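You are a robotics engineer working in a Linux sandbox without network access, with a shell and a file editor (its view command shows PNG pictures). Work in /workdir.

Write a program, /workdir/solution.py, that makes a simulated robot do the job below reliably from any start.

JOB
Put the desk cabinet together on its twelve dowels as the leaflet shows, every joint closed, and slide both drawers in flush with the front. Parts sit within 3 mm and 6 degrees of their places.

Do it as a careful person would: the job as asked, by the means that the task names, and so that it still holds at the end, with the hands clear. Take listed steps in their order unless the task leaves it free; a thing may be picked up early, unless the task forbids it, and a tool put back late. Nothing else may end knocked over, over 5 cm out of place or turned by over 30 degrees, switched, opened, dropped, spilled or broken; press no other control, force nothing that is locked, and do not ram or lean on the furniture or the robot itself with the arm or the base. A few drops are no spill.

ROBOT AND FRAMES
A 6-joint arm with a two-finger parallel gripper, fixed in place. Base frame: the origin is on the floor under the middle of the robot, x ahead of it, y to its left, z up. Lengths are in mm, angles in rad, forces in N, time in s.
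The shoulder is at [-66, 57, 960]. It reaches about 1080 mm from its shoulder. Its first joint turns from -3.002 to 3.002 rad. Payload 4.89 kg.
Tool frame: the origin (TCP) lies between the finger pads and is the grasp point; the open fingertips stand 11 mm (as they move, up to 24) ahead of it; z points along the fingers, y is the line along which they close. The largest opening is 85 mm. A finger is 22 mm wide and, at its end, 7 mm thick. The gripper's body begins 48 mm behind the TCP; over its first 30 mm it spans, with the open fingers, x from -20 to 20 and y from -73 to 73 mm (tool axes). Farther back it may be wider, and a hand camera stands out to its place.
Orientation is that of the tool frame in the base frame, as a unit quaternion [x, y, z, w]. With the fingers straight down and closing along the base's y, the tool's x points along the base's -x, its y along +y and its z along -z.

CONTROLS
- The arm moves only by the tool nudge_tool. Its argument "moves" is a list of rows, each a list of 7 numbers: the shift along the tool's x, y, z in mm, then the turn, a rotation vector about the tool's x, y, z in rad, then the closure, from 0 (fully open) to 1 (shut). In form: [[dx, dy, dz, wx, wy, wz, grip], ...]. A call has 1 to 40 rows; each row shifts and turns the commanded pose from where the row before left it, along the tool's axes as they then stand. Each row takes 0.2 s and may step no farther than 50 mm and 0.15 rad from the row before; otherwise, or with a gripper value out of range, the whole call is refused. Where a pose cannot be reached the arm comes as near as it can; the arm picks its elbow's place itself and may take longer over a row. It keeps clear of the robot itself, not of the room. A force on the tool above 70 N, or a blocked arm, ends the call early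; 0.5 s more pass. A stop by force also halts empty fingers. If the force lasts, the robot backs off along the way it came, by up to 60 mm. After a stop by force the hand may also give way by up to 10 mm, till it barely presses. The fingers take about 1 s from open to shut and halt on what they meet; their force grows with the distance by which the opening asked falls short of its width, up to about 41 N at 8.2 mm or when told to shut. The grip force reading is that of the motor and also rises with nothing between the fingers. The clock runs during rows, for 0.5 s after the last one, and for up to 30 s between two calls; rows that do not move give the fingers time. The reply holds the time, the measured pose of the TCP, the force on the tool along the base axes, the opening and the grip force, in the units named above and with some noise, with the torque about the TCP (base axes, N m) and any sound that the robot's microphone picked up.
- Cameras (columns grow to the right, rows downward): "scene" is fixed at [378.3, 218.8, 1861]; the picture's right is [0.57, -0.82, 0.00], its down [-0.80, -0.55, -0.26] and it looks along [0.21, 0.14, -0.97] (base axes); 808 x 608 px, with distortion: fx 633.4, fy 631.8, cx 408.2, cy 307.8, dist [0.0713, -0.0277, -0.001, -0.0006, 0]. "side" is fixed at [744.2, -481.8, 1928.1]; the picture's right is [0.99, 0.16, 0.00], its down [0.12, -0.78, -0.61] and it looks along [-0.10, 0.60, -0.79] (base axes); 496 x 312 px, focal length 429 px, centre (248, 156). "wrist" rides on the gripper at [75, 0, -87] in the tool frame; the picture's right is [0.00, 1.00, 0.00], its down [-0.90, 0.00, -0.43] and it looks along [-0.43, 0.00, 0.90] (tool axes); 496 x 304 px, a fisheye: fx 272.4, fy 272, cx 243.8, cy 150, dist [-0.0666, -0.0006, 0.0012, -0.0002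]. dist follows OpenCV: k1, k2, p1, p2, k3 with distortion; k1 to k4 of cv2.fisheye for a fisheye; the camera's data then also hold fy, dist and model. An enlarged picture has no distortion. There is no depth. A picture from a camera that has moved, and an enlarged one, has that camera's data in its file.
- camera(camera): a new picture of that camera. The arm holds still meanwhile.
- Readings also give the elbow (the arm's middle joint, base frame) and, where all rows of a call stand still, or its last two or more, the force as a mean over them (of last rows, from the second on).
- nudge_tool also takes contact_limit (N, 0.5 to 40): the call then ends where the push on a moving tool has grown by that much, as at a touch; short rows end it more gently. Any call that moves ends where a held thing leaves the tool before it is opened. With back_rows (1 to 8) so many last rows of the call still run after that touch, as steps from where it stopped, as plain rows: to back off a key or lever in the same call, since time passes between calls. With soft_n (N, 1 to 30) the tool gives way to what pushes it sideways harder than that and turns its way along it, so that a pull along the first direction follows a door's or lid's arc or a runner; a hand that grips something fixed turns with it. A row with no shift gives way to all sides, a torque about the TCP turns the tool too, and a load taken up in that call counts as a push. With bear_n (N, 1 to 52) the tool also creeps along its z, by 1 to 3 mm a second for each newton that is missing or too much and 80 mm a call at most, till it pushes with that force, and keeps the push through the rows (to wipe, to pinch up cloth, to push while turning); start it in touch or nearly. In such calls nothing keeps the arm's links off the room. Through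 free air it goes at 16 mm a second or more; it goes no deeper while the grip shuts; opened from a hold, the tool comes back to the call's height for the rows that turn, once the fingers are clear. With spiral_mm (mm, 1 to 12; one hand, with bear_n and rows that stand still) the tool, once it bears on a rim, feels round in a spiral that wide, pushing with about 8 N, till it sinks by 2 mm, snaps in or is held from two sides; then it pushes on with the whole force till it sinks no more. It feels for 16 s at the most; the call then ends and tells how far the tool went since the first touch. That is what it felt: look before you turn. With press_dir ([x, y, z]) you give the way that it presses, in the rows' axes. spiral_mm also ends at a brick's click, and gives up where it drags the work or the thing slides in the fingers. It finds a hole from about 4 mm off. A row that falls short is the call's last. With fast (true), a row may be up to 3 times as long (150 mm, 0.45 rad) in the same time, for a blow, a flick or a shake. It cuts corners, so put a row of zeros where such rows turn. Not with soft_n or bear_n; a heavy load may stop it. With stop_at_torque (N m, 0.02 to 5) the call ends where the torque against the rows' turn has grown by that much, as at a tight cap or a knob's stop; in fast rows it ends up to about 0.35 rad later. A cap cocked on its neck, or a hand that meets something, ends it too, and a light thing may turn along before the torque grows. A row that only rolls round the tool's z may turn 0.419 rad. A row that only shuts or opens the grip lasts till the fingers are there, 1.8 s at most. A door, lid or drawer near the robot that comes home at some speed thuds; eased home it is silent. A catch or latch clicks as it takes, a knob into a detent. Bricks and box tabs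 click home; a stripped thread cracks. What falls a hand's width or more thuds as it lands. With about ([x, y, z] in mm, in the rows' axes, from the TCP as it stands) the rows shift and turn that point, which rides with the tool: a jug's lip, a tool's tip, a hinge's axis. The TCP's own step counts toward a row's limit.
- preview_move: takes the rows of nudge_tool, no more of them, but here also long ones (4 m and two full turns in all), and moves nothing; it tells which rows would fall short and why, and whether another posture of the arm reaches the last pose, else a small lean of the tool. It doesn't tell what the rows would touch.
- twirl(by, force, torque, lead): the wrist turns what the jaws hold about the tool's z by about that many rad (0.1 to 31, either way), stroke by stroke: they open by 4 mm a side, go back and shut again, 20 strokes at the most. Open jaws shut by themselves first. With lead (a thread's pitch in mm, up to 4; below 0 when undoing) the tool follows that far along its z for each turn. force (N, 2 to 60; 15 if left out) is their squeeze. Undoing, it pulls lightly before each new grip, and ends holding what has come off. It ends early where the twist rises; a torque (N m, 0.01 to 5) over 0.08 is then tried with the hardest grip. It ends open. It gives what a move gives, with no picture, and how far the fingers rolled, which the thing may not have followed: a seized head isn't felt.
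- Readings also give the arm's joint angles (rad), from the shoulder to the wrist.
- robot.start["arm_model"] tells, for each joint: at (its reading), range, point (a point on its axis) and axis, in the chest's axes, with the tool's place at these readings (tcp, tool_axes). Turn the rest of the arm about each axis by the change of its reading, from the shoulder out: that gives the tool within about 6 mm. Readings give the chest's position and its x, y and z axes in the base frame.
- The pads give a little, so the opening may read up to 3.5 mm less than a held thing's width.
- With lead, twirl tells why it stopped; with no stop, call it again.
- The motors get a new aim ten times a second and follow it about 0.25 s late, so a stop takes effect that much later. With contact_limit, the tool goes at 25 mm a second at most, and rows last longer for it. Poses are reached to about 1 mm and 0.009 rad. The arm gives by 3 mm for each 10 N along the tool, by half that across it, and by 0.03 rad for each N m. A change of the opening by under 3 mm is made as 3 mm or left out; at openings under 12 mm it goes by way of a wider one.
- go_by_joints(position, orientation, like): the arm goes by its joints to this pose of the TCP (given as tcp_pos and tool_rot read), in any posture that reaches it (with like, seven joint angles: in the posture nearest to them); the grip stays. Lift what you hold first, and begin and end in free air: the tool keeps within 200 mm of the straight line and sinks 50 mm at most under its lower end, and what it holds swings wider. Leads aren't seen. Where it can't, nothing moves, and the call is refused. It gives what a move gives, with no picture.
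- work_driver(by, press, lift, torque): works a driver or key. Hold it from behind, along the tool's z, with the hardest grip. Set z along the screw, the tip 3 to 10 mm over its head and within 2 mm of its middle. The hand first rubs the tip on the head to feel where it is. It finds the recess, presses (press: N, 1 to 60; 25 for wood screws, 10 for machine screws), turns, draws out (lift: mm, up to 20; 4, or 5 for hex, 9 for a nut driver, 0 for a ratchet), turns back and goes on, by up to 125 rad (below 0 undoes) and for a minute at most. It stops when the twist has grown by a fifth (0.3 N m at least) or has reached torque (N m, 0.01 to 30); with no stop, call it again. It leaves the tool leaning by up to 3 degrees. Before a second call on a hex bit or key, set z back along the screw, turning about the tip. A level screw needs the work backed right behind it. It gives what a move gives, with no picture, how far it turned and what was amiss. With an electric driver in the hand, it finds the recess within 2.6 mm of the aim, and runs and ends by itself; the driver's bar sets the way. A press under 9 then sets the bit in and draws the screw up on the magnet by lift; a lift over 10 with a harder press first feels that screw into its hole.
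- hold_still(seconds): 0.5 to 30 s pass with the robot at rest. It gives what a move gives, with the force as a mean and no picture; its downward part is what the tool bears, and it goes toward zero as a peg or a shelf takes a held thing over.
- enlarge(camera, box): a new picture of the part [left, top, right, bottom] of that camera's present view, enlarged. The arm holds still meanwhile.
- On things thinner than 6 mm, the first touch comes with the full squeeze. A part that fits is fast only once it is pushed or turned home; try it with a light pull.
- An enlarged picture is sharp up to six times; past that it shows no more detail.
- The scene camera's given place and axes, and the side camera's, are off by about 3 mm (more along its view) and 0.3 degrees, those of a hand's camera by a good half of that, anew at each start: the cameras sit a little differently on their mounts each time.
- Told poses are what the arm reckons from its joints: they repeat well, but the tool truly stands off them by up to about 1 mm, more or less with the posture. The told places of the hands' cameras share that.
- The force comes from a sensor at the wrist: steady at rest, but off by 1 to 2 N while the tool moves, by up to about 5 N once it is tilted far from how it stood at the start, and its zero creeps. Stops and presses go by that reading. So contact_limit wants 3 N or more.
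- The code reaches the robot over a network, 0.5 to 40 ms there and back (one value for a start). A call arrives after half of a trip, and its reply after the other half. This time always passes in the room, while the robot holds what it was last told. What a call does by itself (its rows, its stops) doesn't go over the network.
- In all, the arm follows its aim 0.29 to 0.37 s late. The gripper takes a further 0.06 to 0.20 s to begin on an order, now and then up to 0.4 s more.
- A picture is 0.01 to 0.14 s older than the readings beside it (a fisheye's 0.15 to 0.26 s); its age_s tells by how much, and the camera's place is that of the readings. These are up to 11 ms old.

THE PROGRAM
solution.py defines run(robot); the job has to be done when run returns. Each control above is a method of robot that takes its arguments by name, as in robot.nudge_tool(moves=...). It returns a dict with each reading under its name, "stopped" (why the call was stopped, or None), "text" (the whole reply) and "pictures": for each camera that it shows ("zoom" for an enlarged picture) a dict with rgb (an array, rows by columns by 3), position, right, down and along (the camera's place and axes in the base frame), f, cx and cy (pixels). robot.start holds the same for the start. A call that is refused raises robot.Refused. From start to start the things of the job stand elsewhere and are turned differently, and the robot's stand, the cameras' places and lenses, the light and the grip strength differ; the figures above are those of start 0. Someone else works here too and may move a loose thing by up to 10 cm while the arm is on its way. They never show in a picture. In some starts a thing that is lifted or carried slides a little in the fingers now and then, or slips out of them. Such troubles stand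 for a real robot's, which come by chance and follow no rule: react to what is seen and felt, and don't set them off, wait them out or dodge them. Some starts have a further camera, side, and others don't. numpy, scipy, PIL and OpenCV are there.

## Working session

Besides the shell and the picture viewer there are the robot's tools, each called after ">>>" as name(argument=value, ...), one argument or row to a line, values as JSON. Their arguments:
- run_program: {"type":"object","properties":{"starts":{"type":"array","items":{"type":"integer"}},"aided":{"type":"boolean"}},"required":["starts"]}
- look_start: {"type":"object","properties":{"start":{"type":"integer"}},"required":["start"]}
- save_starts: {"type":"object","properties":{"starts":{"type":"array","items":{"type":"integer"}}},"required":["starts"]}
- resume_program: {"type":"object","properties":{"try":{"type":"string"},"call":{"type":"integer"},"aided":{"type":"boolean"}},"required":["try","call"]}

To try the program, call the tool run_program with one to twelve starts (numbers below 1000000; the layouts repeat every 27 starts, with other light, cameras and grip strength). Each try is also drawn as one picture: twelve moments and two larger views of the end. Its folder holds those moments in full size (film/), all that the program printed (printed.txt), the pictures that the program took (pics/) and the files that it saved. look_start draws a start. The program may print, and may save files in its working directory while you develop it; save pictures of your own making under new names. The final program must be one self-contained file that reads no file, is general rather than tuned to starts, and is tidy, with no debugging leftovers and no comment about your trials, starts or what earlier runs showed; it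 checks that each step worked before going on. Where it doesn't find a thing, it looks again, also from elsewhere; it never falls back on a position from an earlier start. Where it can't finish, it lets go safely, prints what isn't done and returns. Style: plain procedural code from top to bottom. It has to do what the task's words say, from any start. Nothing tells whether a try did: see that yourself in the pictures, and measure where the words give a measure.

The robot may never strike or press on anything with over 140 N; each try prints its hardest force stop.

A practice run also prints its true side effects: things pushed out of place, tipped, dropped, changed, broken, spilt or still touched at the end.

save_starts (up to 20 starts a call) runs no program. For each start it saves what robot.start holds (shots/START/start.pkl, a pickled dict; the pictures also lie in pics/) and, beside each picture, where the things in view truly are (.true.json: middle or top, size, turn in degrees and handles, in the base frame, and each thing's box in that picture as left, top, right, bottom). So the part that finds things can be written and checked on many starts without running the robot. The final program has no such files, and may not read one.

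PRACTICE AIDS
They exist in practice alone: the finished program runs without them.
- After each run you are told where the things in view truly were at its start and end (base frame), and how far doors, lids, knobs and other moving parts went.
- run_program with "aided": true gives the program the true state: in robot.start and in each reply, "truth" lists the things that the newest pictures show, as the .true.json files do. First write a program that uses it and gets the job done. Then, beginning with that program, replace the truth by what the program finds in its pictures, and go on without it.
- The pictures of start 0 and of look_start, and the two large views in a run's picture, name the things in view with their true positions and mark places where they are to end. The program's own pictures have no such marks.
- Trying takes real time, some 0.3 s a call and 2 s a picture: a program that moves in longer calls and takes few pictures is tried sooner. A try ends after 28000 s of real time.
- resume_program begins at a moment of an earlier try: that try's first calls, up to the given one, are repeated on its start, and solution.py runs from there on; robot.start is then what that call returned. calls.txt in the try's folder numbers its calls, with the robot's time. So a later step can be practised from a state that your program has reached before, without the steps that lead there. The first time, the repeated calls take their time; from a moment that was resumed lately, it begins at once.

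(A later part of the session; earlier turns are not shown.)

```bash
cd /workdir && cat dev/f_run.py
```

```text
# ---------------------------------------------------------------- dowels, uprights, back panels and top

def part_for(place, shape):
    """The part that is meant for this place; at first, the nearest one of its kind that is left."""
    if place not in S["places"]:
        left = [thing for thing in S["things"] if thing["shape"] is shape and thing["name"] not in S["places"].values()]
        S["places"][place] = min(left, key=lambda thing: distance(known(thing)[:3, 3]) if pose_of(thing) is not None else 1e4)["name"]
    return named(S["places"][place])


def upright_at(x):
    return named(S["places"]["upright", x])


def uprights_beside(bay):
    return [upright_at(x) for x in UPRIGHT_X if abs(x - bay) < 60]


def between_uprights(bay, y):
    """The middle between the two uprights of a bay, at this depth."""
    return np.mean([T[0, 3] + T[0, 0] / T[1, 0] * (y - T[1, 3]) for T in (upright["seat"] for upright in uprights_beside(bay))])


def insert(thing, way_in, turns, depth, force, beside=(), aside=0):
    """Takes the thing and puts it into the cabinet, unless it is there."""
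    base = named("base")
    if thing["host"] != "base":
        path = [known(base) @ seat for seat in way_in()]
        take(thing, [path[-1] @ turn for turn in turns], path[0] @ inv(path[-1]))
        if not put_in(base, way_in, turns, depth, force, beside, aside):
            raise Trouble("the %s did not go in" % thing["name"])


def drive_home(thing, seat, points, force):
    """Presses on these points of a thing that is in the cabinet until it is down on its seat."""
    base = named("base")
    for _ in range(3):
        above = max(0.0, thing["seat"][2, 3] - seat[2, 3])
        lacks = [push_home(at(known(base) @ seat, point), above, force) for point in points]
        if min(lacks) < -3:
            raise lose(thing, "is not in its place", known(base) @ seat)
        thing["seat"][2, 3] = seat[2, 3] + (max(lacks) - 0.5 if max(lacks) > 1.2 else 0)
        if max(lacks) <= 1.2:
            return
        force = min(1.25 * force, 62)
    if max(lacks) > 2.2:
        raise lose(thing, "stands %.1f mm proud" % max(lacks), known(thing))


def fit_dowel(x, y, upper):
    dowel = part_for(("dowel", x, y, upper), DOWEL)

    def seat(depth):
        if upper:
            mouth = min(at(upright_at(x)["seat"], [(end, 0, UPRIGHT_HEIGHT) for end in HOLE_Y]), key=lambda p: abs(p[1] - y))
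            return pose(mouth - [0, 0, depth])
        return shift(x, y, BASE_TOP - depth)

    turns = [pose(yaw=k * math.pi / 6) for k in range(12)]
    insert(dowel, lambda: straight_down(seat(9), 9), turns, 9, 16, [upright_at(x)] if upper else [])
    dowel["stands on"] = upright_at(x)["name"] if upper else None
    drive_home(dowel, seat(UPRIGHT_HOLE_DEPTH if upper else BASE_HOLE_DEPTH), [(0, 0, DOWEL_LENGTH)], 48)


def upright_seat(x):
    return pose((x * 1.003, 0, BASE_TOP), QUARTER)


def fit_upright(x):
    upright, depth = part_for(("upright", x), UPRIGHT), DOWEL_LENGTH - BASE_HOLE_DEPTH
    insert(upright, lambda: straight_down(upright_seat(x), depth), HALF_TURNS, depth, 18)
    drive_home(upright, upright_seat(x), [(0, 0, UPRIGHT_HEIGHT)], 30)


def fit_panel(bay):
    """The panel just fits between the uprights, so it goes down between them askew, is set straight, and then goes to its groove."""
    panel = part_for(("panel", bay), PANEL)

    def place(y, z, yaw=0.0):
        x = between_uprights(bay, y)
        return pose((np.clip(x, bay - 0.4, bay + 0.4) if y == GROOVE_Y else x, y, BASE_TOP + z), yaw)

    def way_in():
        return [place(35, UPRIGHT_HEIGHT + 16, 0.5), place(35, 5, 0.5), place(35, 5), place(GROOVE_Y, 5), place(GROOVE_Y, -GROOVE_DEPTH)]

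    insert(panel, way_in, HALF_TURNS, GROOVE_DEPTH, 12, uprights_beside(bay))
    drive_home(panel, way_in()[-1], [(0, 0, PANEL_HEIGHT)], 20)


def fit_top():
    top, depth = named("top"), DOWEL_LENGTH - UPRIGHT_HOLE_DEPTH

    def seat():
        middle = np.mean([upright_at(x)["seat"][:2, 3] for x in UPRIGHT_X], 0)
        return pose(np.r_[middle, BASE_TOP + UPRIGHT_HEIGHT])

    insert(top, lambda: straight_down(seat(), depth), HALF_TURNS, depth, 25, aside=165)
    drive_home(top, seat(), [(x, 0, TOP_THICKNESS) for x in (-98, 98)], 40)


# ---------------------------------------------------------------- sliding the cabinet to where the work can be done

def cabinet_will_do(T, drawers_too, spare=0.0):
    """Whether the arm reaches all uprights with the cabinet at T, and if asked, whether the drawers have their way in."""
    points = [(x, 0, 0) for x in UPRIGHT_X] + [(x, -190, 0) for x in BAY_X if drawers_too]
    if distance(at(T, points)).max() > 888 - spare:
        return False
    leaflet = named("leaflet")
    if not drawers_too or leaflet["T"] is None:
        return True
    hand = at(T, [(x, -200, z) for x in BAY_X for z in (130, 200, 270)])
    leaflet = solids(LEAFLET, leaflet["T"])
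    return gap(hand, leaflet, 70.0) > spare and gap(points_on(drawer_lane(), T, 20), leaflet) > spare + 2


def cabinet_path(drawers_too):
    """The poses through which the cabinet can be slid between the other things to the nearest place that will do, or None."""
    base = named("base")
    now, start, units = known(base), np.array([24, 24, 27]), np.array([15, 15, 0.125])

    def pose_at(node):
        x, y, turn = (node - start) * units
        return pose(now[:3, 3] + [x, y, 0], yaw_of(now) + turn)

    clearance = clearance_map(bodies([base]))
    footprint = surface([((-117, -65, 0), (117, 65, 1))], 13)[::2]
    xs, ys, turns = (np.arange(-n, n + 1) * size for n, size in zip(start, units))
    places = now[:3, 3] + np.stack(np.meshgrid(xs, ys, [0], indexing="ij"), -1)
    least = np.stack([read_off(S["chart"], clearance, places + at(pose(yaw=yaw_of(now) + turn), footprint)).min(-1) for turn in turns], -1)
    free = (least >= np.clip(least[tuple(start)], 2.5, 7)) & (distance(places) > 500) & (distance(places) < 900)
    toll = np.pad(np.where(free, 1 + 10 / np.maximum(least, 1), np.inf)[1:-1, 1:-1, 1:-1], 1, constant_values=np.inf)
    hops = [np.array(hop) for hop in itertools.product((-1, 0, 1), repeat=3) if any(hop)]
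    far = np.full(toll.shape, np.inf)
    far[tuple(start)] = 0
    for _, hop in itertools.product(range(50), hops):
        here, there = overlap(far.shape, hop)
        far[here] = np.minimum(far[here], far[there] + toll[here] * np.linalg.norm(hop))
    ends = np.argwhere((far < np.inf) & (least > 11))
    ends = ends[np.argsort(far[tuple(ends.T)])]
    nodes = [next((node for node in ends if cabinet_will_do(pose_at(node), drawers_too, 14)), None)]
    if nodes[0] is None:
        return None
    while far[tuple(nodes[-1])] > 0:
        node = nodes[-1]
        nodes.append(node + min(hops, key=lambda hop: far[tuple(node + hop)] + toll[tuple(node)] * np.linalg.norm(hop)))
    return [pose_at(node) for node in ndimage.uniform_filter1d(np.array([start] + nodes[::-1] + nodes[:1], float), 3, 0, mode="nearest")]


def slide_cabinet(path):
    """Slides the cabinet through these poses by its middle upright."""
    base, upright = named("base"), upright_at(0)
    others = bodies([base])

    def goes_along(grip):
        tools = np.array(path) @ upright["seat"] @ grip["hold"]
        return strain(tools).max() < 1.5 and all(hand_gap(T, grip["open"], others) > 4 for T in tools[::2])

    grips = [grip for grip in grips_of(UPRIGHT) if grip["cost"] < 0.6 and goes_along(grip)]
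    grip = grips and plan(upright, [path[-1] @ upright["seat"]], LIFT, grips)
    square = min((upright_seat(0) @ turn for turn in HALF_TURNS), key=lambda T: abs(yaw_of(T @ inv(upright["seat"]))))
    dbg("slide cabinet", path[-1][:3, 3] - path[0][:3, 3], math.degrees(yaw_of(path[-1] @ inv(path[0]))), len(path)) #dbg
    if not grip or not pick(upright, grip, 0):
        raise Trouble("the cabinet could not be taken by its middle upright")
    try:
        seat = inv(base["T"]) @ pose_of(upright)
        move([tool_for(T @ inv(path[0]) @ base["T"] @ seat) for T in path[1:]], 6, rest=3, contact_limit=18)
        base["T"] = pose(np.r_[pose_of(upright)[:2, 3], S["desk"]], yaw_of(pose_of(upright) @ inv(seat)))
        look(base)
        move([tool_for(base["T"] @ square)], 3, rest=1)
    finally:
        let_go(base, square)


def settle_cabinet(drawers_too):
    """Slides the cabinet, if the rest of the job cannot be done where it stands."""
    base = named("base")
    for _ in range(6):
        if cabinet_will_do(known(base), drawers_too):
            return
        survey()
        path = cabinet_path(drawers_too)
        if path is not None:
            slide_cabinet(list(itertools.takewhile(lambda T: abs(yaw_of(T @ inv(path[0]))) < 1.75, path)))
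            continue
        loose = [thing for thing in S["things"] if not thing["host"] and (thing["shape"] is DRAWER or thing["shape"] is TOP)]
        nearest = min(loose, key=lambda thing: np.linalg.norm((known(thing) - base["T"])[:2, 3]))
        if not drawers_too or not move_thing(nearest, lambda: np.linalg.norm((nearest["T"] - base["T"])[:2, 3]) > 320):
            return


# ---------------------------------------------------------------- the drawers

def tell_drawers():
    """Tells the drawers apart by the colour of one's front, against its plain wooden rim."""
    drawers = sorted((thing for thing in S["things"] if thing["shape"] is DRAWER), key=lambda thing: distance(known(thing)[:3, 3]))
    drawers = drawers[::-1] if S["troubles"] % 2 else drawers
    drawer = drawers[0]
    yaw = yaw_of(drawer["T"]) + QUARTER
    outer = math.cos(yaw - bearing(drawer["T"][:3, 3])) > 0
    view_of(at(drawer["T"], (0, -50, 40)), yaw if outer else yaw + math.pi, 250)
    view = look(drawer)

    def warmth(points):
        points = at(drawer["T"], points)
        points = points[~hidden(view["T"][:3, 3], points, bodies() + view["hand"])]
        if len(points) < 4:
            raise Trouble("the drawer's front is hidden")
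        uv = project(view, points).astype(np.float32)
        colour = np.median(cv2.remap(view["img"], uv[None, :, 0], uv[None, :, 1], cv2.INTER_LINEAR)[0], 0)
        return colour[0] - colour[2]

    across = np.arange(-32, 33, 8)
    front = warmth([(x, y, z) for x in across for y in (DRAWER_FRONT - 0.3, -45.3) for z in (44, 50)])
    front -= warmth([(x, -51.5, 58) for x in across])
    dbg("front colour", front) #dbg
    if abs(front) < 0.15:
        raise Trouble("the drawer's colour is not clear")
    for thing, bay in zip(drawers, BAY_X if front > 0 else BAY_X[::-1]):
        thing["name"] = "yellow drawer" if bay < 0 else "teal drawer"
        S["places"]["drawer", bay] = thing["name"]


def look_at_front(bay):
    """Looks at the cabinet from the front and corrects how its base, uprights and top stand. Gives the picture."""
    base = named("base")
    view_of(at(known(base), (bay, FRONT_Y - 10, 50)), yaw_of(base["T"]) + QUARTER, 220)
    view = look(base)
    others = [body for guest in guests(base) for body in solids(guest["shape"], pose_of(guest))]
    T, score, _ = fit([view], BASE, base["T"], PLAY, None, others)
    dbg("  base alone", (inv(base["T"]) @ T)[:3, 3], round(1000 * yaw_of(inv(base["T"]) @ T)), round(score, 2)) #dbg
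    if score > 0.5:
        base["T"] = pose(np.r_[T[:2, 3], S["desk"]], yaw_of(T))
    for part in [named("top")] + [upright_at(x) for x in UPRIGHT_X]:
        look_in_seat(part, view, span=None)
    return view


def start_drawer(drawer, bay):
    """Carries the drawer into its bay far enough to stay there by itself.

    The uprights have play and may leave the bay too narrow, so one back corner goes in first and pushes its upright aside."""
    base = named("base")

    def place(depth, lift=4, aside=0, side=0):
        askew = about((44.2 * side, DRAWER_BACK, 0), (0, 0, 0.1 * side))
        return known(base) @ shift(bay + aside * side, FRONT_Y + depth - DRAWER_BACK, BASE_TOP + lift) @ askew

    def reached():
        return at(inv(known(base)) @ pose_of(drawer), (0, DRAWER_BACK, 0))[1] - FRONT_Y

    for other in [thing for thing in S["things"] if thing["shape"] is DRAWER and not thing["host"] and thing is not drawer]:
        if not held() and gap(points_on(drawer_lane([bay]), known(base), 12), solids(DRAWER, known(other))) < 16:
            survey()
            move_thing(other)
            if gap(points_on(drawer_lane([bay]), known(base), 12), solids(DRAWER, known(other))) < 8:
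                raise Trouble("the %s is in the way" % other["name"])
    if not held():
        look_at_front(bay)
    take(drawer, [place(78, 1)], place(-14) @ inv(place(78, 1)))
    travel(tool_for(place(-14)))
    for side in np.sign(bay) * np.array([-1, 1, -1]):
        look_in_hand()
        move([tool_for(place(-6, 4, -3, side))], 10)
        try:
            if not touch(tool_for(place(4.4, 4, -3, side)), 3.5, 1.5):
                touch(tool_for(place(4.4, 4, 3, side)), 3.5, 1)
                dbg("  corner", (inv(place(4.4, 4, 0, side)) @ pose_of(drawer))[:3, 3], S["force"]) #dbg
                touch(pose(13 * pose_of(drawer)[:3, 1]) @ S["aim"], 4.5, 1.5)
            dbg("  drawer depth", round(reached(), 1), S["force"]) #dbg
            if reached() > 9.5:
                touch(tool_for(place(20)), 9, 2)
                touch(tool_for(place(78, 1.5)), 7, 4)
            dbg("  drawer depth", round(reached(), 1), S["force"]) #dbg
            if reached() > 70 and touch(raised(S["aim"], -9), 3, 1.5):
                dbg("  rests at", (inv(place(78, 0)) @ pose_of(drawer))[:3, 3]) #dbg
                return let_go(base, inv(base["T"]) @ place(reached(), 0))
        finally:
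            if drawer is held():
                touch(pose(-(reached() + 14) * pose_of(drawer)[:3, 1]) @ S["aim"], 25, 5)
        move([tool_for(place(-14))], 8, rest=3)
    raise Trouble("the %s did not go into its bay" % drawer["name"])


def push_drawer(drawer, by):
    """Pushes the drawer in by its knob, with the side of the shut fingers."""
    T = known(named("base"))
    inward = T[:3, 1]
    tip = at(pose_of(drawer), (0, KNOB_END - 11, 24 + fingertip(0)))
    tools = [pointing_down(tip, yaw_of(T) + turn) for turn in (QUARTER, -QUARTER)]
    tool = min(tools, key=lambda T: abs(posture(T)[5] - posture(S["aim"])[5]) + 10 * (not reachable(T, 4)))
    travel(pose(-6 * inward) @ tool, 0)
    touch(pose(by * inward) @ tool, 12 + 6 * S["troubles"], 3 if by > 6 else 1)
    drawer["seat"] = shift(y=(S["tool"][:3, 3] - tip) @ inward) @ drawer["seat"]
    move([pose(-10 * inward) @ S["aim"]], 10)


def pull_drawer(drawer, by):
    """Pulls the drawer out by its knob."""
    base = named("base")
    grip = plan(drawer, [known(drawer)], np.eye(4), grips_of(KNOB))
    if not grip or not pick(drawer, grip, 0):
        raise Trouble("the %s could not be taken by its knob" % drawer["name"])
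    try:
        touch(pose(-by * base["T"][:3, 1]) @ S["aim"], 15, 1)
    finally:
        let_go(base, inv(base["T"]) @ pose_of(drawer))


def make_flush(bay, within):
    """Moves the drawer until its front is flush with the cabinet's. Gives the number of moves that it took."""
    drawer = named(S["places"]["drawer", bay])
    lost_motion = 0.2
    for moves in range(8):
        S["grip"] = SHUT
        view = look_at_front(bay)
        if not any(look_in_seat(drawer, view, [1, 3, 0.3, 0.004, 0.004, 0.01], (1, span, 0, 0, 0, 0)) for span in (10, 45)):
            raise lose(drawer, "is not seen in its bay")
        proud = FRONT_Y - at(drawer["seat"], (0, DRAWER_FRONT, 0))[1]
        dbg("  proud", round(proud, 2)) #dbg
        if abs(proud) < within + 0.1 * moves:
            return moves
        if proud > 7:
            push_drawer(drawer, proud - 4)
        elif proud > 0:
            push_drawer(drawer, proud + lost_motion)
            lost_motion += 0.6
        else:
            pull_drawer(drawer, -proud)
    raise Trouble("the %s does not stay flush" % drawer["name"])


def fit_drawer(bay):
    if ("drawer", bay) not in S["places"]:
        tell_drawers()
    drawer = named(S["places"]["drawer", bay])
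    if drawer["host"] != "base":
        start_drawer(drawer, bay)
    make_flush(bay, 1.1)


def check_drawers():
    """One drawer may move while the other is pushed, so both are looked at until neither needs a move."""
    if all(sum(make_flush(bay, 1.7) for bay in BAY_X) for _ in range(4)):
        raise Trouble("the drawers do not stay flush")


# ---------------------------------------------------------------- the whole job

def return_rack():
    """Puts the rack back, if it had to be moved."""
    rack = named("rack")
    if "home" in rack and (rack is held() or np.linalg.norm((known(rack) - rack["home"])[:2, 3]) > 20):
        take(rack, [rack["home"]], LIFT)
        set_down(rack["home"])


def find_all():
    survey()
    calibrate()


def recover():
    """Gets the hand into free air after trouble and looks where everything is."""
    note(S["robot"].hold_still(seconds=1.5))
    S.update(aim=S["tool"], adrift=True)
    if held() and S["opening"] < held()["grip"]["width"] / 2:
        lose(held(), "fell")
    if held():
        touch(raised(S["aim"], 25), 15, 5)
        look_in_hand()
    else:
        touch(S["aim"] @ shift(z=-35), 15, 5)
    survey()
    if held() and S["troubles"] % 2 == 0:
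        move_thing(held())


def give_up():
    """Sets down what the hand holds and gets it clear of the desk."""
    for _ in range(3):
        try:
            recover()
            if held() and not move_thing(held()):
                spot = free_spots(held(), np.eye(4))[0][:3, 3]
                travel(pointing_down(spot + [0, 0, 180], bearing(spot)))
                touch(raised(S["aim"], -160), 3.5)
                let_go(None, pose_of(held()))
            return park()
        except (Trouble, S["robot"].Refused, ValueError, IndexError) as trouble:
            print("letting go: %s" % trouble)


def begin(robot):
    S.clear()
    S.update(robot=robot, things=[], places={}, grips={}, troubles=0, desk=DESK_HEIGHT, mount=np.eye(4), scene_error=np.eye(4),
             grip=FULL_OPENING, adrift=True)
    note(robot.start)
    learn_arm(robot.start)
    pictures = robot.start["pictures"]
    S.update(aim=S["tool"], lens=pictures["wrist"], eye=inv(S["tool"]) @ as_view(pictures["wrist"])["T"], overview=as_view(pictures["scene"]))
    for name, shape in [("leaflet", LEAFLET), ("top", TOP), ("base", BASE), ("drawer 1", DRAWER), ("drawer 2", DRAWER), ("dowel block", HOLDER),
                        ("rack", RACK), ("upright 1", UPRIGHT), ("upright 2", UPRIGHT), ("upright 3", UPRIGHT)]:
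        add_thing(name, shape)
    for k, p in enumerate(HOLDER_SEATS):
        add_thing("dowel %d" % (k + 1), DOWEL, "dowel block", pose(p))
    for k, p in enumerate(RACK_SEATS):
        add_thing("back panel %d" % (k + 1), PANEL, "rack", pose(p))


def run(robot):
    begin(robot)
    steps = [("find the parts", find_all, ())]
    steps += [("lower dowel", fit_dowel, (x, y, False)) for x in UPRIGHT_X for y in HOLE_Y]
    steps += [("middle upright", fit_upright, (0,)), ("bring the cabinet within reach", settle_cabinet, (False,))]
    steps += [("outer upright", fit_upright, (x,)) for x in UPRIGHT_X[::2]]
    steps += [("make room for the drawers", settle_cabinet, (True,))]
    steps += [("back panel", fit_panel, (x,)) for x in BAY_X]
    steps += [("upper dowel", fit_dowel, (x, y, True)) for x in UPRIGHT_X for y in HOLE_Y]
    steps += [("top", fit_top, ())] + [("drawer", fit_drawer, (x,)) for x in BAY_X]
    steps += [("put the rack back", return_rack, ()), ("check the drawers", check_drawers, ()), ("clear the hand", park, ())]
    first = dbg_resume(robot) #dbg
    for k, (name, task, where) in enumerate(steps):
        if k < first: continue #dbg
        dbg_step(k, name, where) #dbg
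        for attempt in range(7):
            S["troubles"] = attempt
            try:
                if attempt:
                    recover()
                task(*where)
                break
            except (Trouble, robot.Refused, ValueError, IndexError) as trouble:
                print("%s: %s" % (name, trouble))
                dbg_error(trouble) #dbg
        else:
            give_up()
            print("Not done: " + ", ".join(name for name, _, _ in steps[k:]))
            return
    print("The cabinet is together and both drawers are in.")
```

```bash
cd /workdir && cat dev/z_dbg.py dev/build.py dev/offplan.py dev/offdrop.py dev/offshove.py dev/t_slid.py dev/res.py dev/cases.py show.py
```

```text
# ---- debugging
import pickle, time, os
np.set_printoptions(precision=1, suppress=True, linewidth=170)
DBG = dict(n=0, t0=time.time(), calls=0, log=open("log.txt", "w") if os.path.basename(os.getcwd()) not in ("workdir", "dev") else None)
SHAPES = dict(BASE=BASE, UPRIGHT=UPRIGHT, PANEL=PANEL, TOP=TOP, DRAWER=DRAWER, DOWEL=DOWEL, HOLDER=HOLDER, RACK=RACK, LEAFLET=LEAFLET)
_print = print


def print(*a):
    _print("[%.0f]" % S["reply"]["time_s"], *a, flush=True)
    dbg("!!!!", *a)


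def dbg(*a):
    _print("[%.0f]" % S["reply"]["time_s"], *a, flush=True, file=DBG["log"])


def dbg_move(reply, options):
    extra = [l for l in reply["text"].split("\n") if l.split(":")[0] not in ("time_s", "tcp_pos", "tool_rot", "contact_force", "moment", "gripper_width",
             "grasp_force", "joint angles", "elbow", "chest position", "chest axes", "mean force") and not l.startswith("joints allow") and "changed by as much" not in l]
    if extra:
        dbg("     mv", options, "p", S["tool"][:3, 3], "F", S["force"], "M", reply["moment"], "w", S["opening"], " / ".join(extra)[:230])


def dbg_fit(name, view, items, others=()):
    im = cv2.resize(view["rgb"], None, fx=1.5, fy=1.5, interpolation=cv2.INTER_CUBIC)
    for shape, T in items:
        p = edge_profiles(view, shape, T, others, 2)
        if p:
            w, v = nearest_edge(p, offsets(p, T), 1.2)
            for q, x in zip(p["uv"], v):
                cv2.circle(im, tuple(int(a) for a in np.round(((q + 0.5) * 1.5 - 0.5) * 8)), 9, (0, 255, 0) if x > 0.4 else (255, 0, 0), -1, cv2.LINE_AA, 3)
    DBG["n"] += 1
    cv2.putText(im, "%d %s t=%.0f" % (DBG["n"], name, S["reply"]["time_s"]), (5, 22), 0, 0.7, (255, 255, 0), 2)
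    cv2.imwrite("f%04d_%03d_%s.jpg" % (S["reply"]["time_s"], DBG["n"], name.replace(" ", "_")), im[..., ::-1], [cv2.IMWRITE_JPEG_QUALITY, 80])


def dbg_step(k, name, where):
    dbg("=== step", k, name, where, "real %.0f cpu %.0f" % (time.time() - DBG["t0"], time.process_time()))
    state = {key: v for key, v in S.items() if key not in ("robot", "reply", "grips")}
    state["things"] = [dict(t, shape=next(n for n, s in SHAPES.items() if s is t["shape"])) for t in S["things"]]
    small = lambda v: dict(v, img=v["img"][..., :1].astype(np.uint8), rgb=None)
    state["overview"] = small(S["overview"]); state["lens"] = dict(S["lens"], rgb=S["lens"]["rgb"][..., :1] * 0)
    if "chart" in S: state["chart"] = dict(x=S["chart"]["x"].astype(np.float32), y=S["chart"]["y"].astype(np.float32), desk=S["chart"]["desk"], cell=S["chart"]["cell"])
    import gzip
    pickle.dump((k, state), gzip.open("state%02d_%.1f.pkl" % (k, S["reply"]["time_s"]), "wb", 1))


def load_state(path):
    import gzip
    k, state = pickle.load(gzip.open(path, "rb"))
    S.update(state, grips={})
    for t in S["things"]:
        t["shape"] = SHAPES[t["shape"]]
    return k


_begin = begin


def begin(robot):
    if robot.start["time_s"] < 1:
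        return _begin(robot)
    S["robot"] = robot
    note(robot.start)


def dbg_resume(robot):
    if robot.start["time_s"] < 1:
        return 0
    k = load_state(open("/workdir/dev/resume.txt").read().strip())
    note(robot.start)
    S["adrift"] = True
    return k


def _record(function):
    def wrapped(*a):
        import sys
        view = function(*a)
        caller = sys._getframe(1)
        thing = caller.f_locals.get("thing")
        state = {key: S[key] for key in ("tool", "opening", "mount", "desk", "scene_error", "eye", "places", "aim") if key in S}
        state["things"] = [dict(t, shape=next(n for n, s in SHAPES.items() if s is t["shape"])) for t in S["things"]]
        small = dict(view, img=None, rgb=cv2.imencode(".png", view["rgb"])[1])
        with open("cases.pkl", "ab") as f:
            pickle.dump(dict(t=S["reply"]["time_s"], caller=caller.f_code.co_name, name=thing["name"] if isinstance(thing, dict) else None, state=state, view=small), f)
        return view
    return wrapped


wrist_view, scene_view = _record(wrist_view), _record(scene_view)


def dbg_error(trouble):
    if not isinstance(trouble, Trouble):
        import traceback
        dbg(traceback.format_exc())


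def dbg_final():
    robot, base = S["robot"], named("base")
    if "truth" not in robot.start or base["T"] is None:
        return
    seen = {}
    for p in [(-54, -60, 60), (54, -60, 60), (-54, 55, 60), (54, 55, 60), (-108, 0, 60), (108, 0, 60), (0, 0, 60)]:
        u, v = project(S["overview"], at(base["T"], p))
        for t in robot.enlarge(camera="scene", box=[int(u - 12), int(v - 9), int(u + 12), int(v + 9)]).get("truth", []):
            seen[t["name"], tuple(t["centre"])] = t
    b = [t for t in seen.values() if t["name"] == "cabinet base"]
    T = pose(np.r_[b[0]["centre"][:2], 740], yaw_of(base["T"])) if b else base["T"]
    lines = {}
    for key in sorted(seen):
        t = seen[key]
        lines.setdefault(t["name"], []).append("(%.0f %.0f %.0f y%.0f t%s)" % (*at(inv(T), t["centre"]), math.degrees(wrap(math.radians(t["yaw"]) - yaw_of(T), math.pi)), t.get("tilt")))
    for name in lines:
        if "dowel" in name:
            print("TRUE", name, len(lines[name]), sorted(set(l.split()[2] for l in lines[name])))
        else:
            print("TRUE", name, " ".join(lines[name]))


_run = run


def run(robot):
    _run(robot)
    dbg_final()
import sys
a=sys.argv[1:]
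final='final' in a
files=['a_head.py','b_vision.py','c_motion.py','d_world.py','e_task.py','f_run.py']
s=''.join(open('/workdir/dev/'+f).read() for f in files)
if final: s=''.join(l for l in s.splitlines(True) if not l.rstrip().endswith('#dbg'))
else: s+=''.join(open('/workdir/dev/'+f).read() for f in ['z_dbg.py']+[f for f in a if f.endswith('.py')])
compile(s,'s','exec');open('/workdir/solution.py','w').write(s)
"""Offline dry run of the planner over the known layouts."""
import pickle, sys, time
exec(compile(open('/workdir/solution.py').read(),'/workdir/solution.py','exec'))
L=pickle.load(open('/workdir/dev/layouts.pkl','rb'))
def dbg(*a): pass
def setup(s):
    st=pickle.load(open('/workdir/shots/%d/start.pkl'%s,'rb'))
    class R: start=st
    _begin(R)
    S["chart"]=desk_map(S["overview"],740.)
    names=dict(leaf=["leaflet"],top=["top"],base=["base"],drawer=["drawer 1","drawer 2"],holder=["dowel block"],rack=["rack"],up=["upright 1","upright 2","upright 3"])
    for n,T in L[s]: named(names[n].pop(0))["T"]=pose(np.r_[T[:2,3],740.],yaw_of(T))
def survey(): pass
def lean(T): return round(math.degrees(math.pi-tilt_of(T)))
def short(thing): return thing["name"].replace("upright ","u").replace("dowel ","d").replace("back panel ","p")
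def pick(thing,grip,lift=25):
    out.append("%s(%d%s r%.0f)"%(short(thing),lean(known(thing)@grip["take"]),"n"*grip["nudged"]+"p"*grip["pinch"],grip["room"]))
    S["tool"]=known(thing)@grip["take"]; thing.update(T=pose_of(thing),host="hand",seat=inv(grip["hold"]),grip=grip); return True
def set_down(T):
    out.append("-> desk r%.0f rest%d lean %d;"%(distance(T[:3,3]),np.argmin([tilt_of(T@inv(r)) for r in rests_of(held()["shape"])]),lean(tool_for(T)))); held().update(host=None,T=T)
def put_in(host,way_in,turns,depth,force,beside=(),aside=0):
    paths=[[host["T"]@s@t for s in way_in()] for t in turns]
    k=best_goal([p[-1] for p in paths],paths[0][0]@inv(paths[0][-1]))
    if lean(tool_for(paths[k][-1]))>0: out.append("-> %s lean %d;"%(host["name"],lean(tool_for(paths[k][-1]))))
    held().update(host=host["name"],seat=way_in()[-1]@turns[k]); return True
def drive_home(thing,seat,points,force): thing["seat"][2,3]=seat[2,3]
def let_go(host,T): held().update(host=host and host["name"],T=T,seat=T)
def move(poses,*a,**k): S["tool"]=S["aim"]=poses[-1]; return True
def look(thing): pass
def travel(goal,rest=3): S["tool"]=S["aim"]=goal
def touch(goal,*a): S["tool"]=S["aim"]=goal; return False
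def lose(thing,why):
    out.append("[%s %s to r%.0f lean %d]"%(short(thing),why,distance(thing["T"][:3,3]),lean(S["tool"]))); return Trouble(why)
_slide=slide_cabinet
def slide_cabinet(p):
    _slide(p)
    out.append("SLIDE %s %d n%d;"%(np.round(p[-1][:2,3]-p[0][:2,3]),math.degrees(yaw_of(p[-1]@inv(p[0]))),len(p)))
def settle(d):
    settle_cabinet(d)
    if not cabinet_will_do(named("base")["T"],d): out.append("NO CABINET PATH")
def drawer(bay,name):
    base=named("base"); dr=named(name)
    place=lambda depth,lift: base["T"]@shift(bay,FRONT_Y+depth-DRAWER_BACK,BASE_TOP+lift)
    for other in [t for t in S["things"] if t["shape"] is DRAWER and not t["host"] and t is not dr]:
        if gap(points_on(drawer_lane([bay]),base["T"],12),solids(DRAWER,known(other)))<8: move_thing(other)
    take(dr,[place(78,1)],place(-14,4)@inv(place(78,1))); dr.update(host="base",seat=inv(base["T"])@place(115,0))
def all_steps(order=1):
    steps=[(fit_dowel,(x,y,False)) for x in UPRIGHT_X for y in HOLE_Y]+[(fit_upright,(0,)),(settle,(False,)),(fit_upright,(-108.,)),(fit_upright,(108.,)),(settle,(True,))]
    steps+=[(fit_panel,(x,)) for x in BAY_X]+[(fit_dowel,(x,y,True)) for x in UPRIGHT_X for y in HOLE_Y]+[(fit_top,())]
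    return steps+[(drawer,(x,n)) for x,n in zip(BAY_X,["drawer 1","drawer 2"][::order])]+[(return_rack,())]
def dry(steps):
    for f,a in steps:
        t=time.time()
        try: f(*a)
        except Trouble as e: out.append("\n   TROUBLE %s %s %s"%(f.__name__,a,e)); return False
        if time.time()-t>4: out.append("[%.0fs]"%(time.time()-t))
    return True
def report(s,t0): _print(s,"%.0fs"%(time.time()-t0)," ".join(o for o in out if not (o[0]=="d" and o[1].isdigit() and "(0 r" in o)),flush=True)
if __name__=="__main__":
  for s in map(int,sys.argv[2:]):
    setup(s); out=[]; t0=time.time(); dry(all_steps(int(sys.argv[1]))); report(s,t0)
"""Offline: parts dropped at random places; does the planner find a ladder?"""
import sys
args=sys.argv[1:]; __name__="x"
exec(open('/workdir/dev/offplan.py').read())
kind=args[0]
for s in map(int,args[1:]):
    rng=np.random.default_rng(s)
    setup(s); out=[]; st=all_steps(1)
    k,shape,rest=dict(dowel=(2,DOWEL,1),updowel=(14,DOWEL,1),upright=(8,UPRIGHT,2),upend=(8,UPRIGHT,1),panel=(11,PANEL,2),drawer=(20,DRAWER,1),back=(20,DRAWER,3))[kind]
    dry(st[:k]); out=[]
    f,a=st[k]
    thing=named("drawer 1") if shape is DRAWER else part_for(dict(dowel=("dowel",0.0,-40.0,False),updowel=("dowel",-108.0,40.0,True),upright=("upright",-108.),upend=("upright",-108.),panel=("panel",-54.0))[kind],shape)
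    p=known(thing)[:3,3]
    while True:
        T=pose(np.r_[p[:2]+rng.normal(0,70,2),740],rng.uniform(0,6.3))@rests_of(shape)[rest]
        pts=points_on(shape,T,6)
        if gap(pts,bodies([thing]))>1 and read_off(S["chart"],S["chart"]["desk"],pts).all(): break
    out.append("[gap %.0f r%.0f]"%(gap(pts,bodies([thing])),distance(T[:3,3])))
    thing.update(host=None,T=T)
    t0=time.time(); dry([st[k]]); _print(kind,s,"%.0fs"%(time.time()-t0)," ".join(out),flush=True)
"""Offline: parts put far away or against neighbours; does the planner find a ladder?"""
import sys
args=sys.argv[1:]; __name__="x"
exec(open('/workdir/dev/offplan.py').read())
kind=args[0]
for s in map(int,args[1:]):
    rng=np.random.default_rng(s)
    setup(s); out=[]; st=all_steps(1)
    k,shape,rest,far=dict(top=(19,TOP,0,(960,1090)),drawer=(20,DRAWER,0,(1060,1160)),upright=(8,UPRIGHT,0,(1020,1120)),flatup=(8,UPRIGHT,2,(950,1080)),
        flatpanel=(11,PANEL,2,(930,1060)),rack=(11,RACK,0,(990,1090)),holder=(0,HOLDER,0,(880,980)),dowel=(2,DOWEL,1,(930,1060)))[kind]
    dry(st[:k]); out=[]
    if shape is DRAWER: thing=named("drawer 1")
    elif shape is TOP: thing=named("top")
    elif shape is RACK: thing=named("rack")
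    elif shape is HOLDER: thing=named("dowel block")
    else: thing=part_for(dict(dowel=("dowel",0.0,-40.0,False),flatup=("upright",-108.),upright=("upright",-108.),flatpanel=("panel",-54.0))[kind],shape)
    for _ in range(3000):
        r,a=rng.uniform(*far),rng.uniform(-0.3,1.0)
        T=pose((60+r*math.cos(a),r*math.sin(a),740),rng.uniform(0,6.3))@rests_of(shape)[rest]
        pts=points_on(shape,T,6)
        if read_off(S["chart"],S["chart"]["desk"],pts).all() and gap(pts,bodies([thing]))>5: break
    else: print("no place"); continue
    out.append("[gap %.0f r%.0f yaw %.0f]"%(gap(pts,bodies([thing])),distance(T[:3,3]),math.degrees(wrap(yaw_of(T)-bearing(T[:3,3])))))
    thing.update(host=None,T=T)
    n={RACK["pitch"]:2}.get(0,1) if shape is not RACK else 2
    if shape is HOLDER: n=6
    t0=time.time(); dry(st[k:k+n]+([st[-1]] if shape is RACK else [])+(st[13:19] if 0 else [])); _print(kind,s,"%.0fs"%(time.time()-t0)," ".join(out),flush=True)


_look_in_hand = look_in_hand
def look_in_hand():
    said = _look_in_hand()
    if held()["shape"] is PANEL and held()["name"] not in DBG:
        DBG[held()["name"]] = 1
        dbg("TEST: pretend that the panel slid", said)
        return True
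    return said
import sys,glob,re
run=glob.glob('/workdir/runs/%03d_*'%int(sys.argv[1]))
run=[r for r in run if len(sys.argv)<4 or r.endswith('start'+sys.argv[3])][0]
f=sorted(glob.glob(run+'/state%02d_*.pkl'%int(sys.argv[2])))[-1]
t=float(re.search(r'_([\d.]+)\.pkl',f).group(1))
calls=[l.split() for l in open(run+'/calls.txt') if l[0].isdigit()]
c=[c for c in calls if abs(float(c[1])-t)<0.051][-1]
open('/workdir/dev/resume.txt','w').write(f)
print(run.split('/')[-1],'call',c)
"""Offline access to recorded pictures with the program's state."""
import glob, sys, copy
exec(compile(open('/workdir/solution.py').read(),'/workdir/solution.py','exec'))
sys.path.insert(0,'/workdir')
from mont import mont
S["reply"]=dict(time_s=0)
def cases(run):
    f=open(glob.glob('/workdir/runs/%s*/cases.pkl'%run)[0],'rb')
    while True:
        try: yield pickle.load(f)
        except EOFError: return
def enter(c):
    global wrist_view, scene_view
    S.update(copy.deepcopy(c["state"])); S["reply"]=dict(time_s=c["t"])
    for t in S["things"]: t["shape"]=SHAPES[t["shape"]]
    rgb=cv2.imdecode(c["view"]["rgb"],1)
    view=dict(c["view"],rgb=rgb,img=np.log(rgb.astype(np.float32)+20))
    wrist_view=scene_view=lambda *a: view
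    return view
SHOWN=[]
def dbg_fit(name,view,items,others=()):
    im=cv2.resize(view["rgb"],None,fx=1.5,fy=1.5,interpolation=cv2.INTER_CUBIC)
    for shape,T in items:
        p=edge_profiles(view,shape,T,others,2)
        if p:
            w,v=nearest_edge(p,offsets(p,T),1.2)
            for q,x in zip(p["uv"],v): cv2.circle(im,tuple(int(a) for a in np.round(((q+0.5)*1.5-0.5)*8)),9,(0,255,0) if x>0.4 else (255,0,0),-1,cv2.LINE_AA,3)
    cv2.putText(im,"%s t=%.0f"%(name,S["reply"]["time_s"]),(5,22),0,0.7,(255,255,0),2)
    SHOWN.append(im)
learn_arm(pickle.load(open("/workdir/shots/1/start.pkl","rb")))
"""show.py COLS SCALE RUN:t0-t1[:word] ... -> pics/a.png"""
import sys,glob,os
from mont import mont
fs=[]
for a in sys.argv[3:]:
    p=a.split(':'); t=[float(x) for x in p[1].split('-')]; t=[t[0]-1,t[-1]+0.1]
    fs+=[f for f in sorted(glob.glob('/workdir/runs/%s*/f[0-9]*.jpg'%p[0])) if t[0]<=int(os.path.basename(f)[1:].split('_')[0])<=t[1] and (len(p)<3 or p[2] in os.path.basename(f))]
if os.path.exists('pics/a.png'): os.remove('pics/a.png')
print([os.path.basename(f) for f in fs]); mont(fs[:12],'/workdir/pics/a.png',int(sys.argv[1]),float(sys.argv[2]))
```

```bash
cd /workdir && ls runs | tail -20 && sed -n 1,140p runs/025*/log.txt | cut -c1-220
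```

```text
020_start0
020_start1
020_start3
020_start5
021_start1
022_start2
022_start3
022_start5
022_start6
023_start0
023_start10
023_start11
023_start12
023_start13
023_start4
023_start7
023_start8
023_start9
024_start10
025_start13
[515] === step 12 back panel (-54.0,) real 498 cpu 1
[515] pick back panel 2 lean 20 room 7.4 [22.2  0.  67.4]  
[524]   look rack [ 1.1  0.6 -0.2] 4 0.84
[524]   look rack [ 1.1  0.6 -0.2] 4 0.84
[524]   seat back panel 2 [0.2 0.1 0.1] [ 0.6 -0.7 -1. ] 0.94
[529]   gripped 3.9 [-0.3  0.3  0.7]
[536]   in hand back panel 2 [-0.1 -0.1 -1. ] [-1.1  9.  -0.1] 0.42
[536]   in hand back panel 2 [-0.1 -0.1  7.2] [ -1.2 -10.8  -0.3] 0.71
[536]   in hand back panel 2 [-0.  -0.  -2.3] [  0.1 147.8  -0.2] 0.7
[536] TEST: pretend that the panel slid True
[536]   look base [-0.9  0.2 -0.8] -1 0.78
[536]   look base [-0.9  0.2 -0.8] -1 0.78
[536]   look base [-0.9  0.2 -0.8] -1 0.78
[536]   seat upright 2 [ 0.1 -0.4 -0.3] [ 0.7 -3.1  3.7] 0.92
[536]   seat upright 3 [ 0.  -0.9  0.2] [ 1.3 -1.8 -0.1] 0.88
[552]   lowered 2.0 [ 0.8 -0.2]
[554]        press 1.62 [ 1.7 -0.8  8.5]
[556]        press 1.42 [ 1.4 -1.3 11.9]
[557]        press 1.42 [ 1.4 -1.3 11.6]
[568]   touch 5.52
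[570]        press 5.22 [ 0.5 -0.7 14.9]
[571]        press 5.12 [ 0.2 -0.5 20. ]
[572]   pressed 5.52
[576]   touch 5.82
[578]        press -0.38 [-0.5  0.6  8.4]
[579]   pressed -0.38
[580] === step 13 back panel (54.0,) real 609 cpu 2
[580] pick back panel 1 lean 40 room 2.9 [29.3  0.  71.3]  
[591]   look rack [-0.   1.  -0.4] 0 0.93
[591]   seat back panel 1 [ 0.2  0.2 -0. ] [ 1.2  0.4 -1.1] 0.97
[596]   gripped 3.9 [-0.6  1.   0.1]
[602]   in hand back panel 1 [-0.2  0.1 -0.1] [ 0.  -2.6  0.4] 0.93
[602] TEST: pretend that the panel slid False
[602] move back panel 1 from [841.7 260.4 836.8] to [1078.7  -47.2  746.3] [0. 0. 1.] rack
[606]   in hand back panel 1 [-0.   0.1 -0. ] [ 0.1 -0.1  0.2] 0.97
[606]   look rack [-0.3 -0.2 -0.2] 0 0.96
[611]   lowered -0.1 [ 0.3 -0.3]
[614] !!!! back panel: the back panel 1 slid in the fingers and was put back, to be taken anew
[632]   check leaflet [-0.2 -1.2 -2.8] 0.98
[632]   check top [-0.4  0.5 -1.6] 0.94
[632]   check base [ 0.  -0.2  2.7] 0.85
[632]   check drawer 1 [ 0.4 -0.7 -2.9] 0.91
[632]   check drawer 2 [-0.5 -0.6 -1.8] 0.9
[632]   check dowel block [-0.  -0.3  0.5] 0.84
[632]   check rack [-0.7 -1.5  0.1] 0.91
[644]     inspected back panel 1 [1075.9  -50.8  784.7] [  0.6 -11.8  99.3] 0.63 0.63 [44, 72, 44, 44, 67]
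[644] pick back panel 1 lean 30 room 7.9 [11.9  0.  73.7]  
[646]   look back panel 1 [ 0.5  0.7 -0.2] 3 0.41
[646]   look back panel 1 [-0.5  2.8  0.1] 15 0.55
[646]   look back panel 1 [-8.  12.3  0.1] -10 0.45
[646] !!!! back panel: the back panel 1 is not where it was seen
[659]   check leaflet [-0.2 -1.2 -2.8] 0.98
[659]   check top [-0.4  0.5 -1.7] 0.94
[659]   check base [ 0.  -0.2  2.7] 0.85
[659]   check drawer 1 [ 0.4 -0.7 -2.9] 0.91
[659]   check drawer 2 [-0.5 -0.6 -1.8] 0.89
[659]   check dowel block [-0.1 -0.2  0.1] 0.84
[659]   check rack [-0.6 -1.4  0.3] 0.9
[661]     guess back panel 1 [1070.2  -47.   814.8] [-76.9  -0.6 -63.9] 0.77 0.77 86
[661]     guess back panel 1 [1067.   -43.3  809.9] [52.9 -0.6 84.9] 0.75 0.75 82
[661]     guess back panel 1 [1073.5  -50.7  795.3] [-74.9  -0.6 -66.3] 0.77 0.77 78
[676]     inspected back panel 1 [1093.1  -65.8  782.8] [  7.1 -16.9  98.3] 0.39 0.39 [-19, -3, -21, -18, -20, 11, -30, -10]
[688]     inspected back panel 1 [1089.9  -64.2  780.6] [ 0.4 -8.5 99.6] 0.38 0.38 [8]
[693]     guess back panel 1 [1099.5  -51.5  780. ] [-87.8 -47.7   3.5] 0.57 0.57 35
[693]     guess back panel 1 [1099.5  -51.5  780. ] [-87.8 -47.7   3.5] 0.57 0.57 35
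[693]     guess back panel 1 [1108.7  -54.8  771.1] [ -2.  -47.9  87.8] 0.55 0.55 26
[707]     inspected back panel 1 [1077.3  -49.7  780.8] [-0.1 -8.1 99.7] 0.78 0.78 [-13, -13, -5, -5, 0, 109, -19, 16]
[707] pick back panel 1 lean 30 room 7.9 [25.9  0.  73.7]  
[710]   look back panel 1 [-0.4  0.2 -0. ] 3 0.91
[710]   look back panel 1 [-2.3  2.2  0. ] 3 0.9
[715]   gripped 3.9 [-0.8  0.4  0.1]
[721]   in hand back panel 1 [-0.1 -0.1 -0.4] [-0.8  3.  -0.1] 0.64
[721]   in hand back panel 1 [-0.  -0.  -4.2] [-1.3 24.8 -0.1] 0.67
[721]   in hand back panel 1 [-0.1 -0.  -3.5] [-0.7 51.9 -0.1] 0.88
[721] move back panel 1 from [839.  261.9 839.5] to [1040.6  -80.1  746.3] [0. 0. 1.] rack
[725]   in hand back panel 1 [-0.1 -0.   0.5] [ 0.3 -5.3 -0.1] 0.9
[725]   look rack [ 0.1 -1.2 -0.2] 8 0.9
[725]   look rack [ 0.1 -1.2 -0.2] 8 0.9
[730]   lowered 4.1 [ 0.2 -0.1]
[732]        press 4.02 [ 0.5 -1.   5.9]
[733]        press 4.02 [-0.4 -0.4  7.3]
[734]   in hand back panel 1 [-0.1  0.   0.2] [ 0.3 -3.   0. ] 0.82
[734]   in hand back panel 1 [-0.1  0.   0.2] [ 0.3 -3.2  0. ] 0.83
[734]   in hand back panel 1 [ 0.   0.  -1.7] [ 0.2 28.4  0.1] 0.84
[737] !!!! back panel: the back panel 1 slid in the fingers and was put back, to be taken anew
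[750]   check leaflet [-0.2 -1.2 -2.8] 0.98
[750]   check top [-0.4  0.5 -1.6] 0.94
[750]   check base [ 0.  -0.2  2.7] 0.85
[750]   check drawer 1 [ 0.4 -0.7 -2.9] 0.91
[750]   check drawer 2 [-0.4 -0.6 -1.9] 0.9
[750]   check dowel block [-0.  -0.2  0.2] 0.83
[750]   check rack [-1.2 -0.6  0.2] 0.83
[761]     inspected back panel 1 [1042.   -83.5  781. ] [  0.   -0.3 100. ] 0.82 0.82 [125, 125, 125, 116, 114]
[761] pick back panel 1 lean 30 room 7.9 [11.9  0.  65.7]  
[764]   look back panel 1 [-0.1 -0.1 -0.1] 1 0.92
[764]   look back panel 1 [-1.6  1.6  0.1] 1 0.9
[769]   gripped 3.9 [-0.2  1.   0.4]
[774]      mv {} p [830.8 264.6 902.9] F [-0.9 -0.2  0.7] M [0.04, -0.11, 0.06] w 0.0 stopped in row 17: the held thing left the tool; the commanded pose is now the measured one
[774] !!!! back panel: the back panel 1 slipped in the fingers
[786]   check leaflet [-0.1 -1.2 -2.8] 0.98
[786]   check top [-0.4  0.4 -1.5] 0.94
[786]   check base [-0.6  0.5  1.8] 0.83
[786]   check drawer 1 [ 0.4 -0.2 -0.8] 0.86
[786]   check drawer 2 [-0.5 -0.6 -1.8] 0.9
[786]   check dowel block [-0.  -0.3  0. ] 0.85
[786]   check rack [-1.5 -1.   0.3] 0.92
[788]     guess back panel 1 [969.1 184.7 758.1] [-1.8 98.7 15.9] 0.62 0.62 47
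[788]     guess back panel 1 [969.1 184.7 758.1] [-1.8 98.7 15.9] 0.62 0.62 47
[788]     guess back panel 1 [960.8 177.6 775.2] [-70.1  71.3  -0.7] 0.63 0.63 45
[788]     guess back panel 1 [946.6 160.3 782.4] [-64.9  75.4  10.4] 0.75 0.75 61
[788]     guess back panel 1 [946.6 160.3 782.4] [-64.9  75.4  10.4] 0.75 0.75 61
[788]     guess back panel 1 [919.2 124.4 777.2] [-75.8  65.2   1.2] 0.61 0.61 48
[788]     guess back panel 1 [1190.  -234.2  768.4] [-72.  -69.2  -5.2] 0.67 0.67 50
[788]     guess back panel 1 [1190.  -234.2  768.4] [-72.  -69.2  -5.2] 0.67 0.67 50
[788]     guess back panel 1 [1213.7 -245.9  753.3] [-20.5  95.8  20.1] 0.57 0.57 42
[813]     inspected back panel 1 [953.5 166.4 761.3] [-59.   80.   11.1] 0.5 0.5 [34, 34, 32, 32, 31, 31, -15, -15]
[825]     inspected back panel 1 [1189.5 -225.8  784.6] [-100.    -0.2    1.6] 0.33 0.33 [-49, -49, -24, -24, -6, -6, -59, -59]
[836]     inspected back panel 1 [921.4 122.  766.7] [-75.9  65.    2.4] 0.27 0.27 [-19, -19]
[847]     inspected back panel 1 [968.5 185.3 757.8] [-14.5  98.9   3.2] 0.47 0.47 [32, 14, 14]
[852]     guess back panel 1 [964.9 177.5 767.2] [-7.5 80.8 58.5] 0.71 0.71 43
[852]     guess back panel 1 [964.9 177.5 767.2] [-7.5 80.8 58.5] 0.71 0.71 43
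[852]     guess back panel 1 [969.6 177.  763.7] [-7.  82.4 56.3] 0.71 0.68 39
[858]     guess back panel 1 [959.1 184.6 764.9] [-24.3  87.4  42.1] 0.7 0.7 60
[858]     guess back panel 1 [959.1 184.6 764.9] [-24.3  87.4  42.1] 0.7 0.7 60
[858]     guess back panel 1 [949.8 163.7 772.8] [-59.9  80.1  -0.6] 0.72 0.72 45
[865]     guess back panel 1 [1033.1  -45.   789.4] [70.9 70.5  1.9] 0.46 0.46 17
[865]     guess back panel 1 [1045.4  -48.2  772.5] [64.7 76.3 -2.3] 0.43 0.43 9
[865]     guess back panel 1 [1074.1  -69.2  794.7] [-85.5 -50.5 -12.1] 0.41 0.41 7
[881]     inspected back panel 1 [950.9 164.3 772.4] [-57.2  82.    0. ] 0.71 0.71 [11, 11, 93, 93, 93, 93, -2, -2]
[889]   check leaflet [-0.2 -1.2 -2.8] 0.98
[889]   check top [-0.4  0.6 -1.7] 0.94
[889]   check base [-0.5  0.5  1.5] 0.84
[889]   check drawer 1 [ 0.4 -0.2 -0.7] 0.92
[889]   check drawer 2 [-0.4 -0.6 -1.8] 0.89
[889]   check dowel block [-0.1 -0.2  0.1] 0.84
[889]   check rack [-1.5 -1.   0.3] 0.94
[889]   check back panel 1 [-0.6 -0.8 -0.5] 0.86
[889] move rack from [1059.6  -65.   740.1] to [840.    0.  740.1] [0. 0. 1.] None
[889] pick rack lean 20 room 8.0 [ 0.  45.4 28.6]  
[895]   look rack [-0.3  0.7  0.1] -2 0.89
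```

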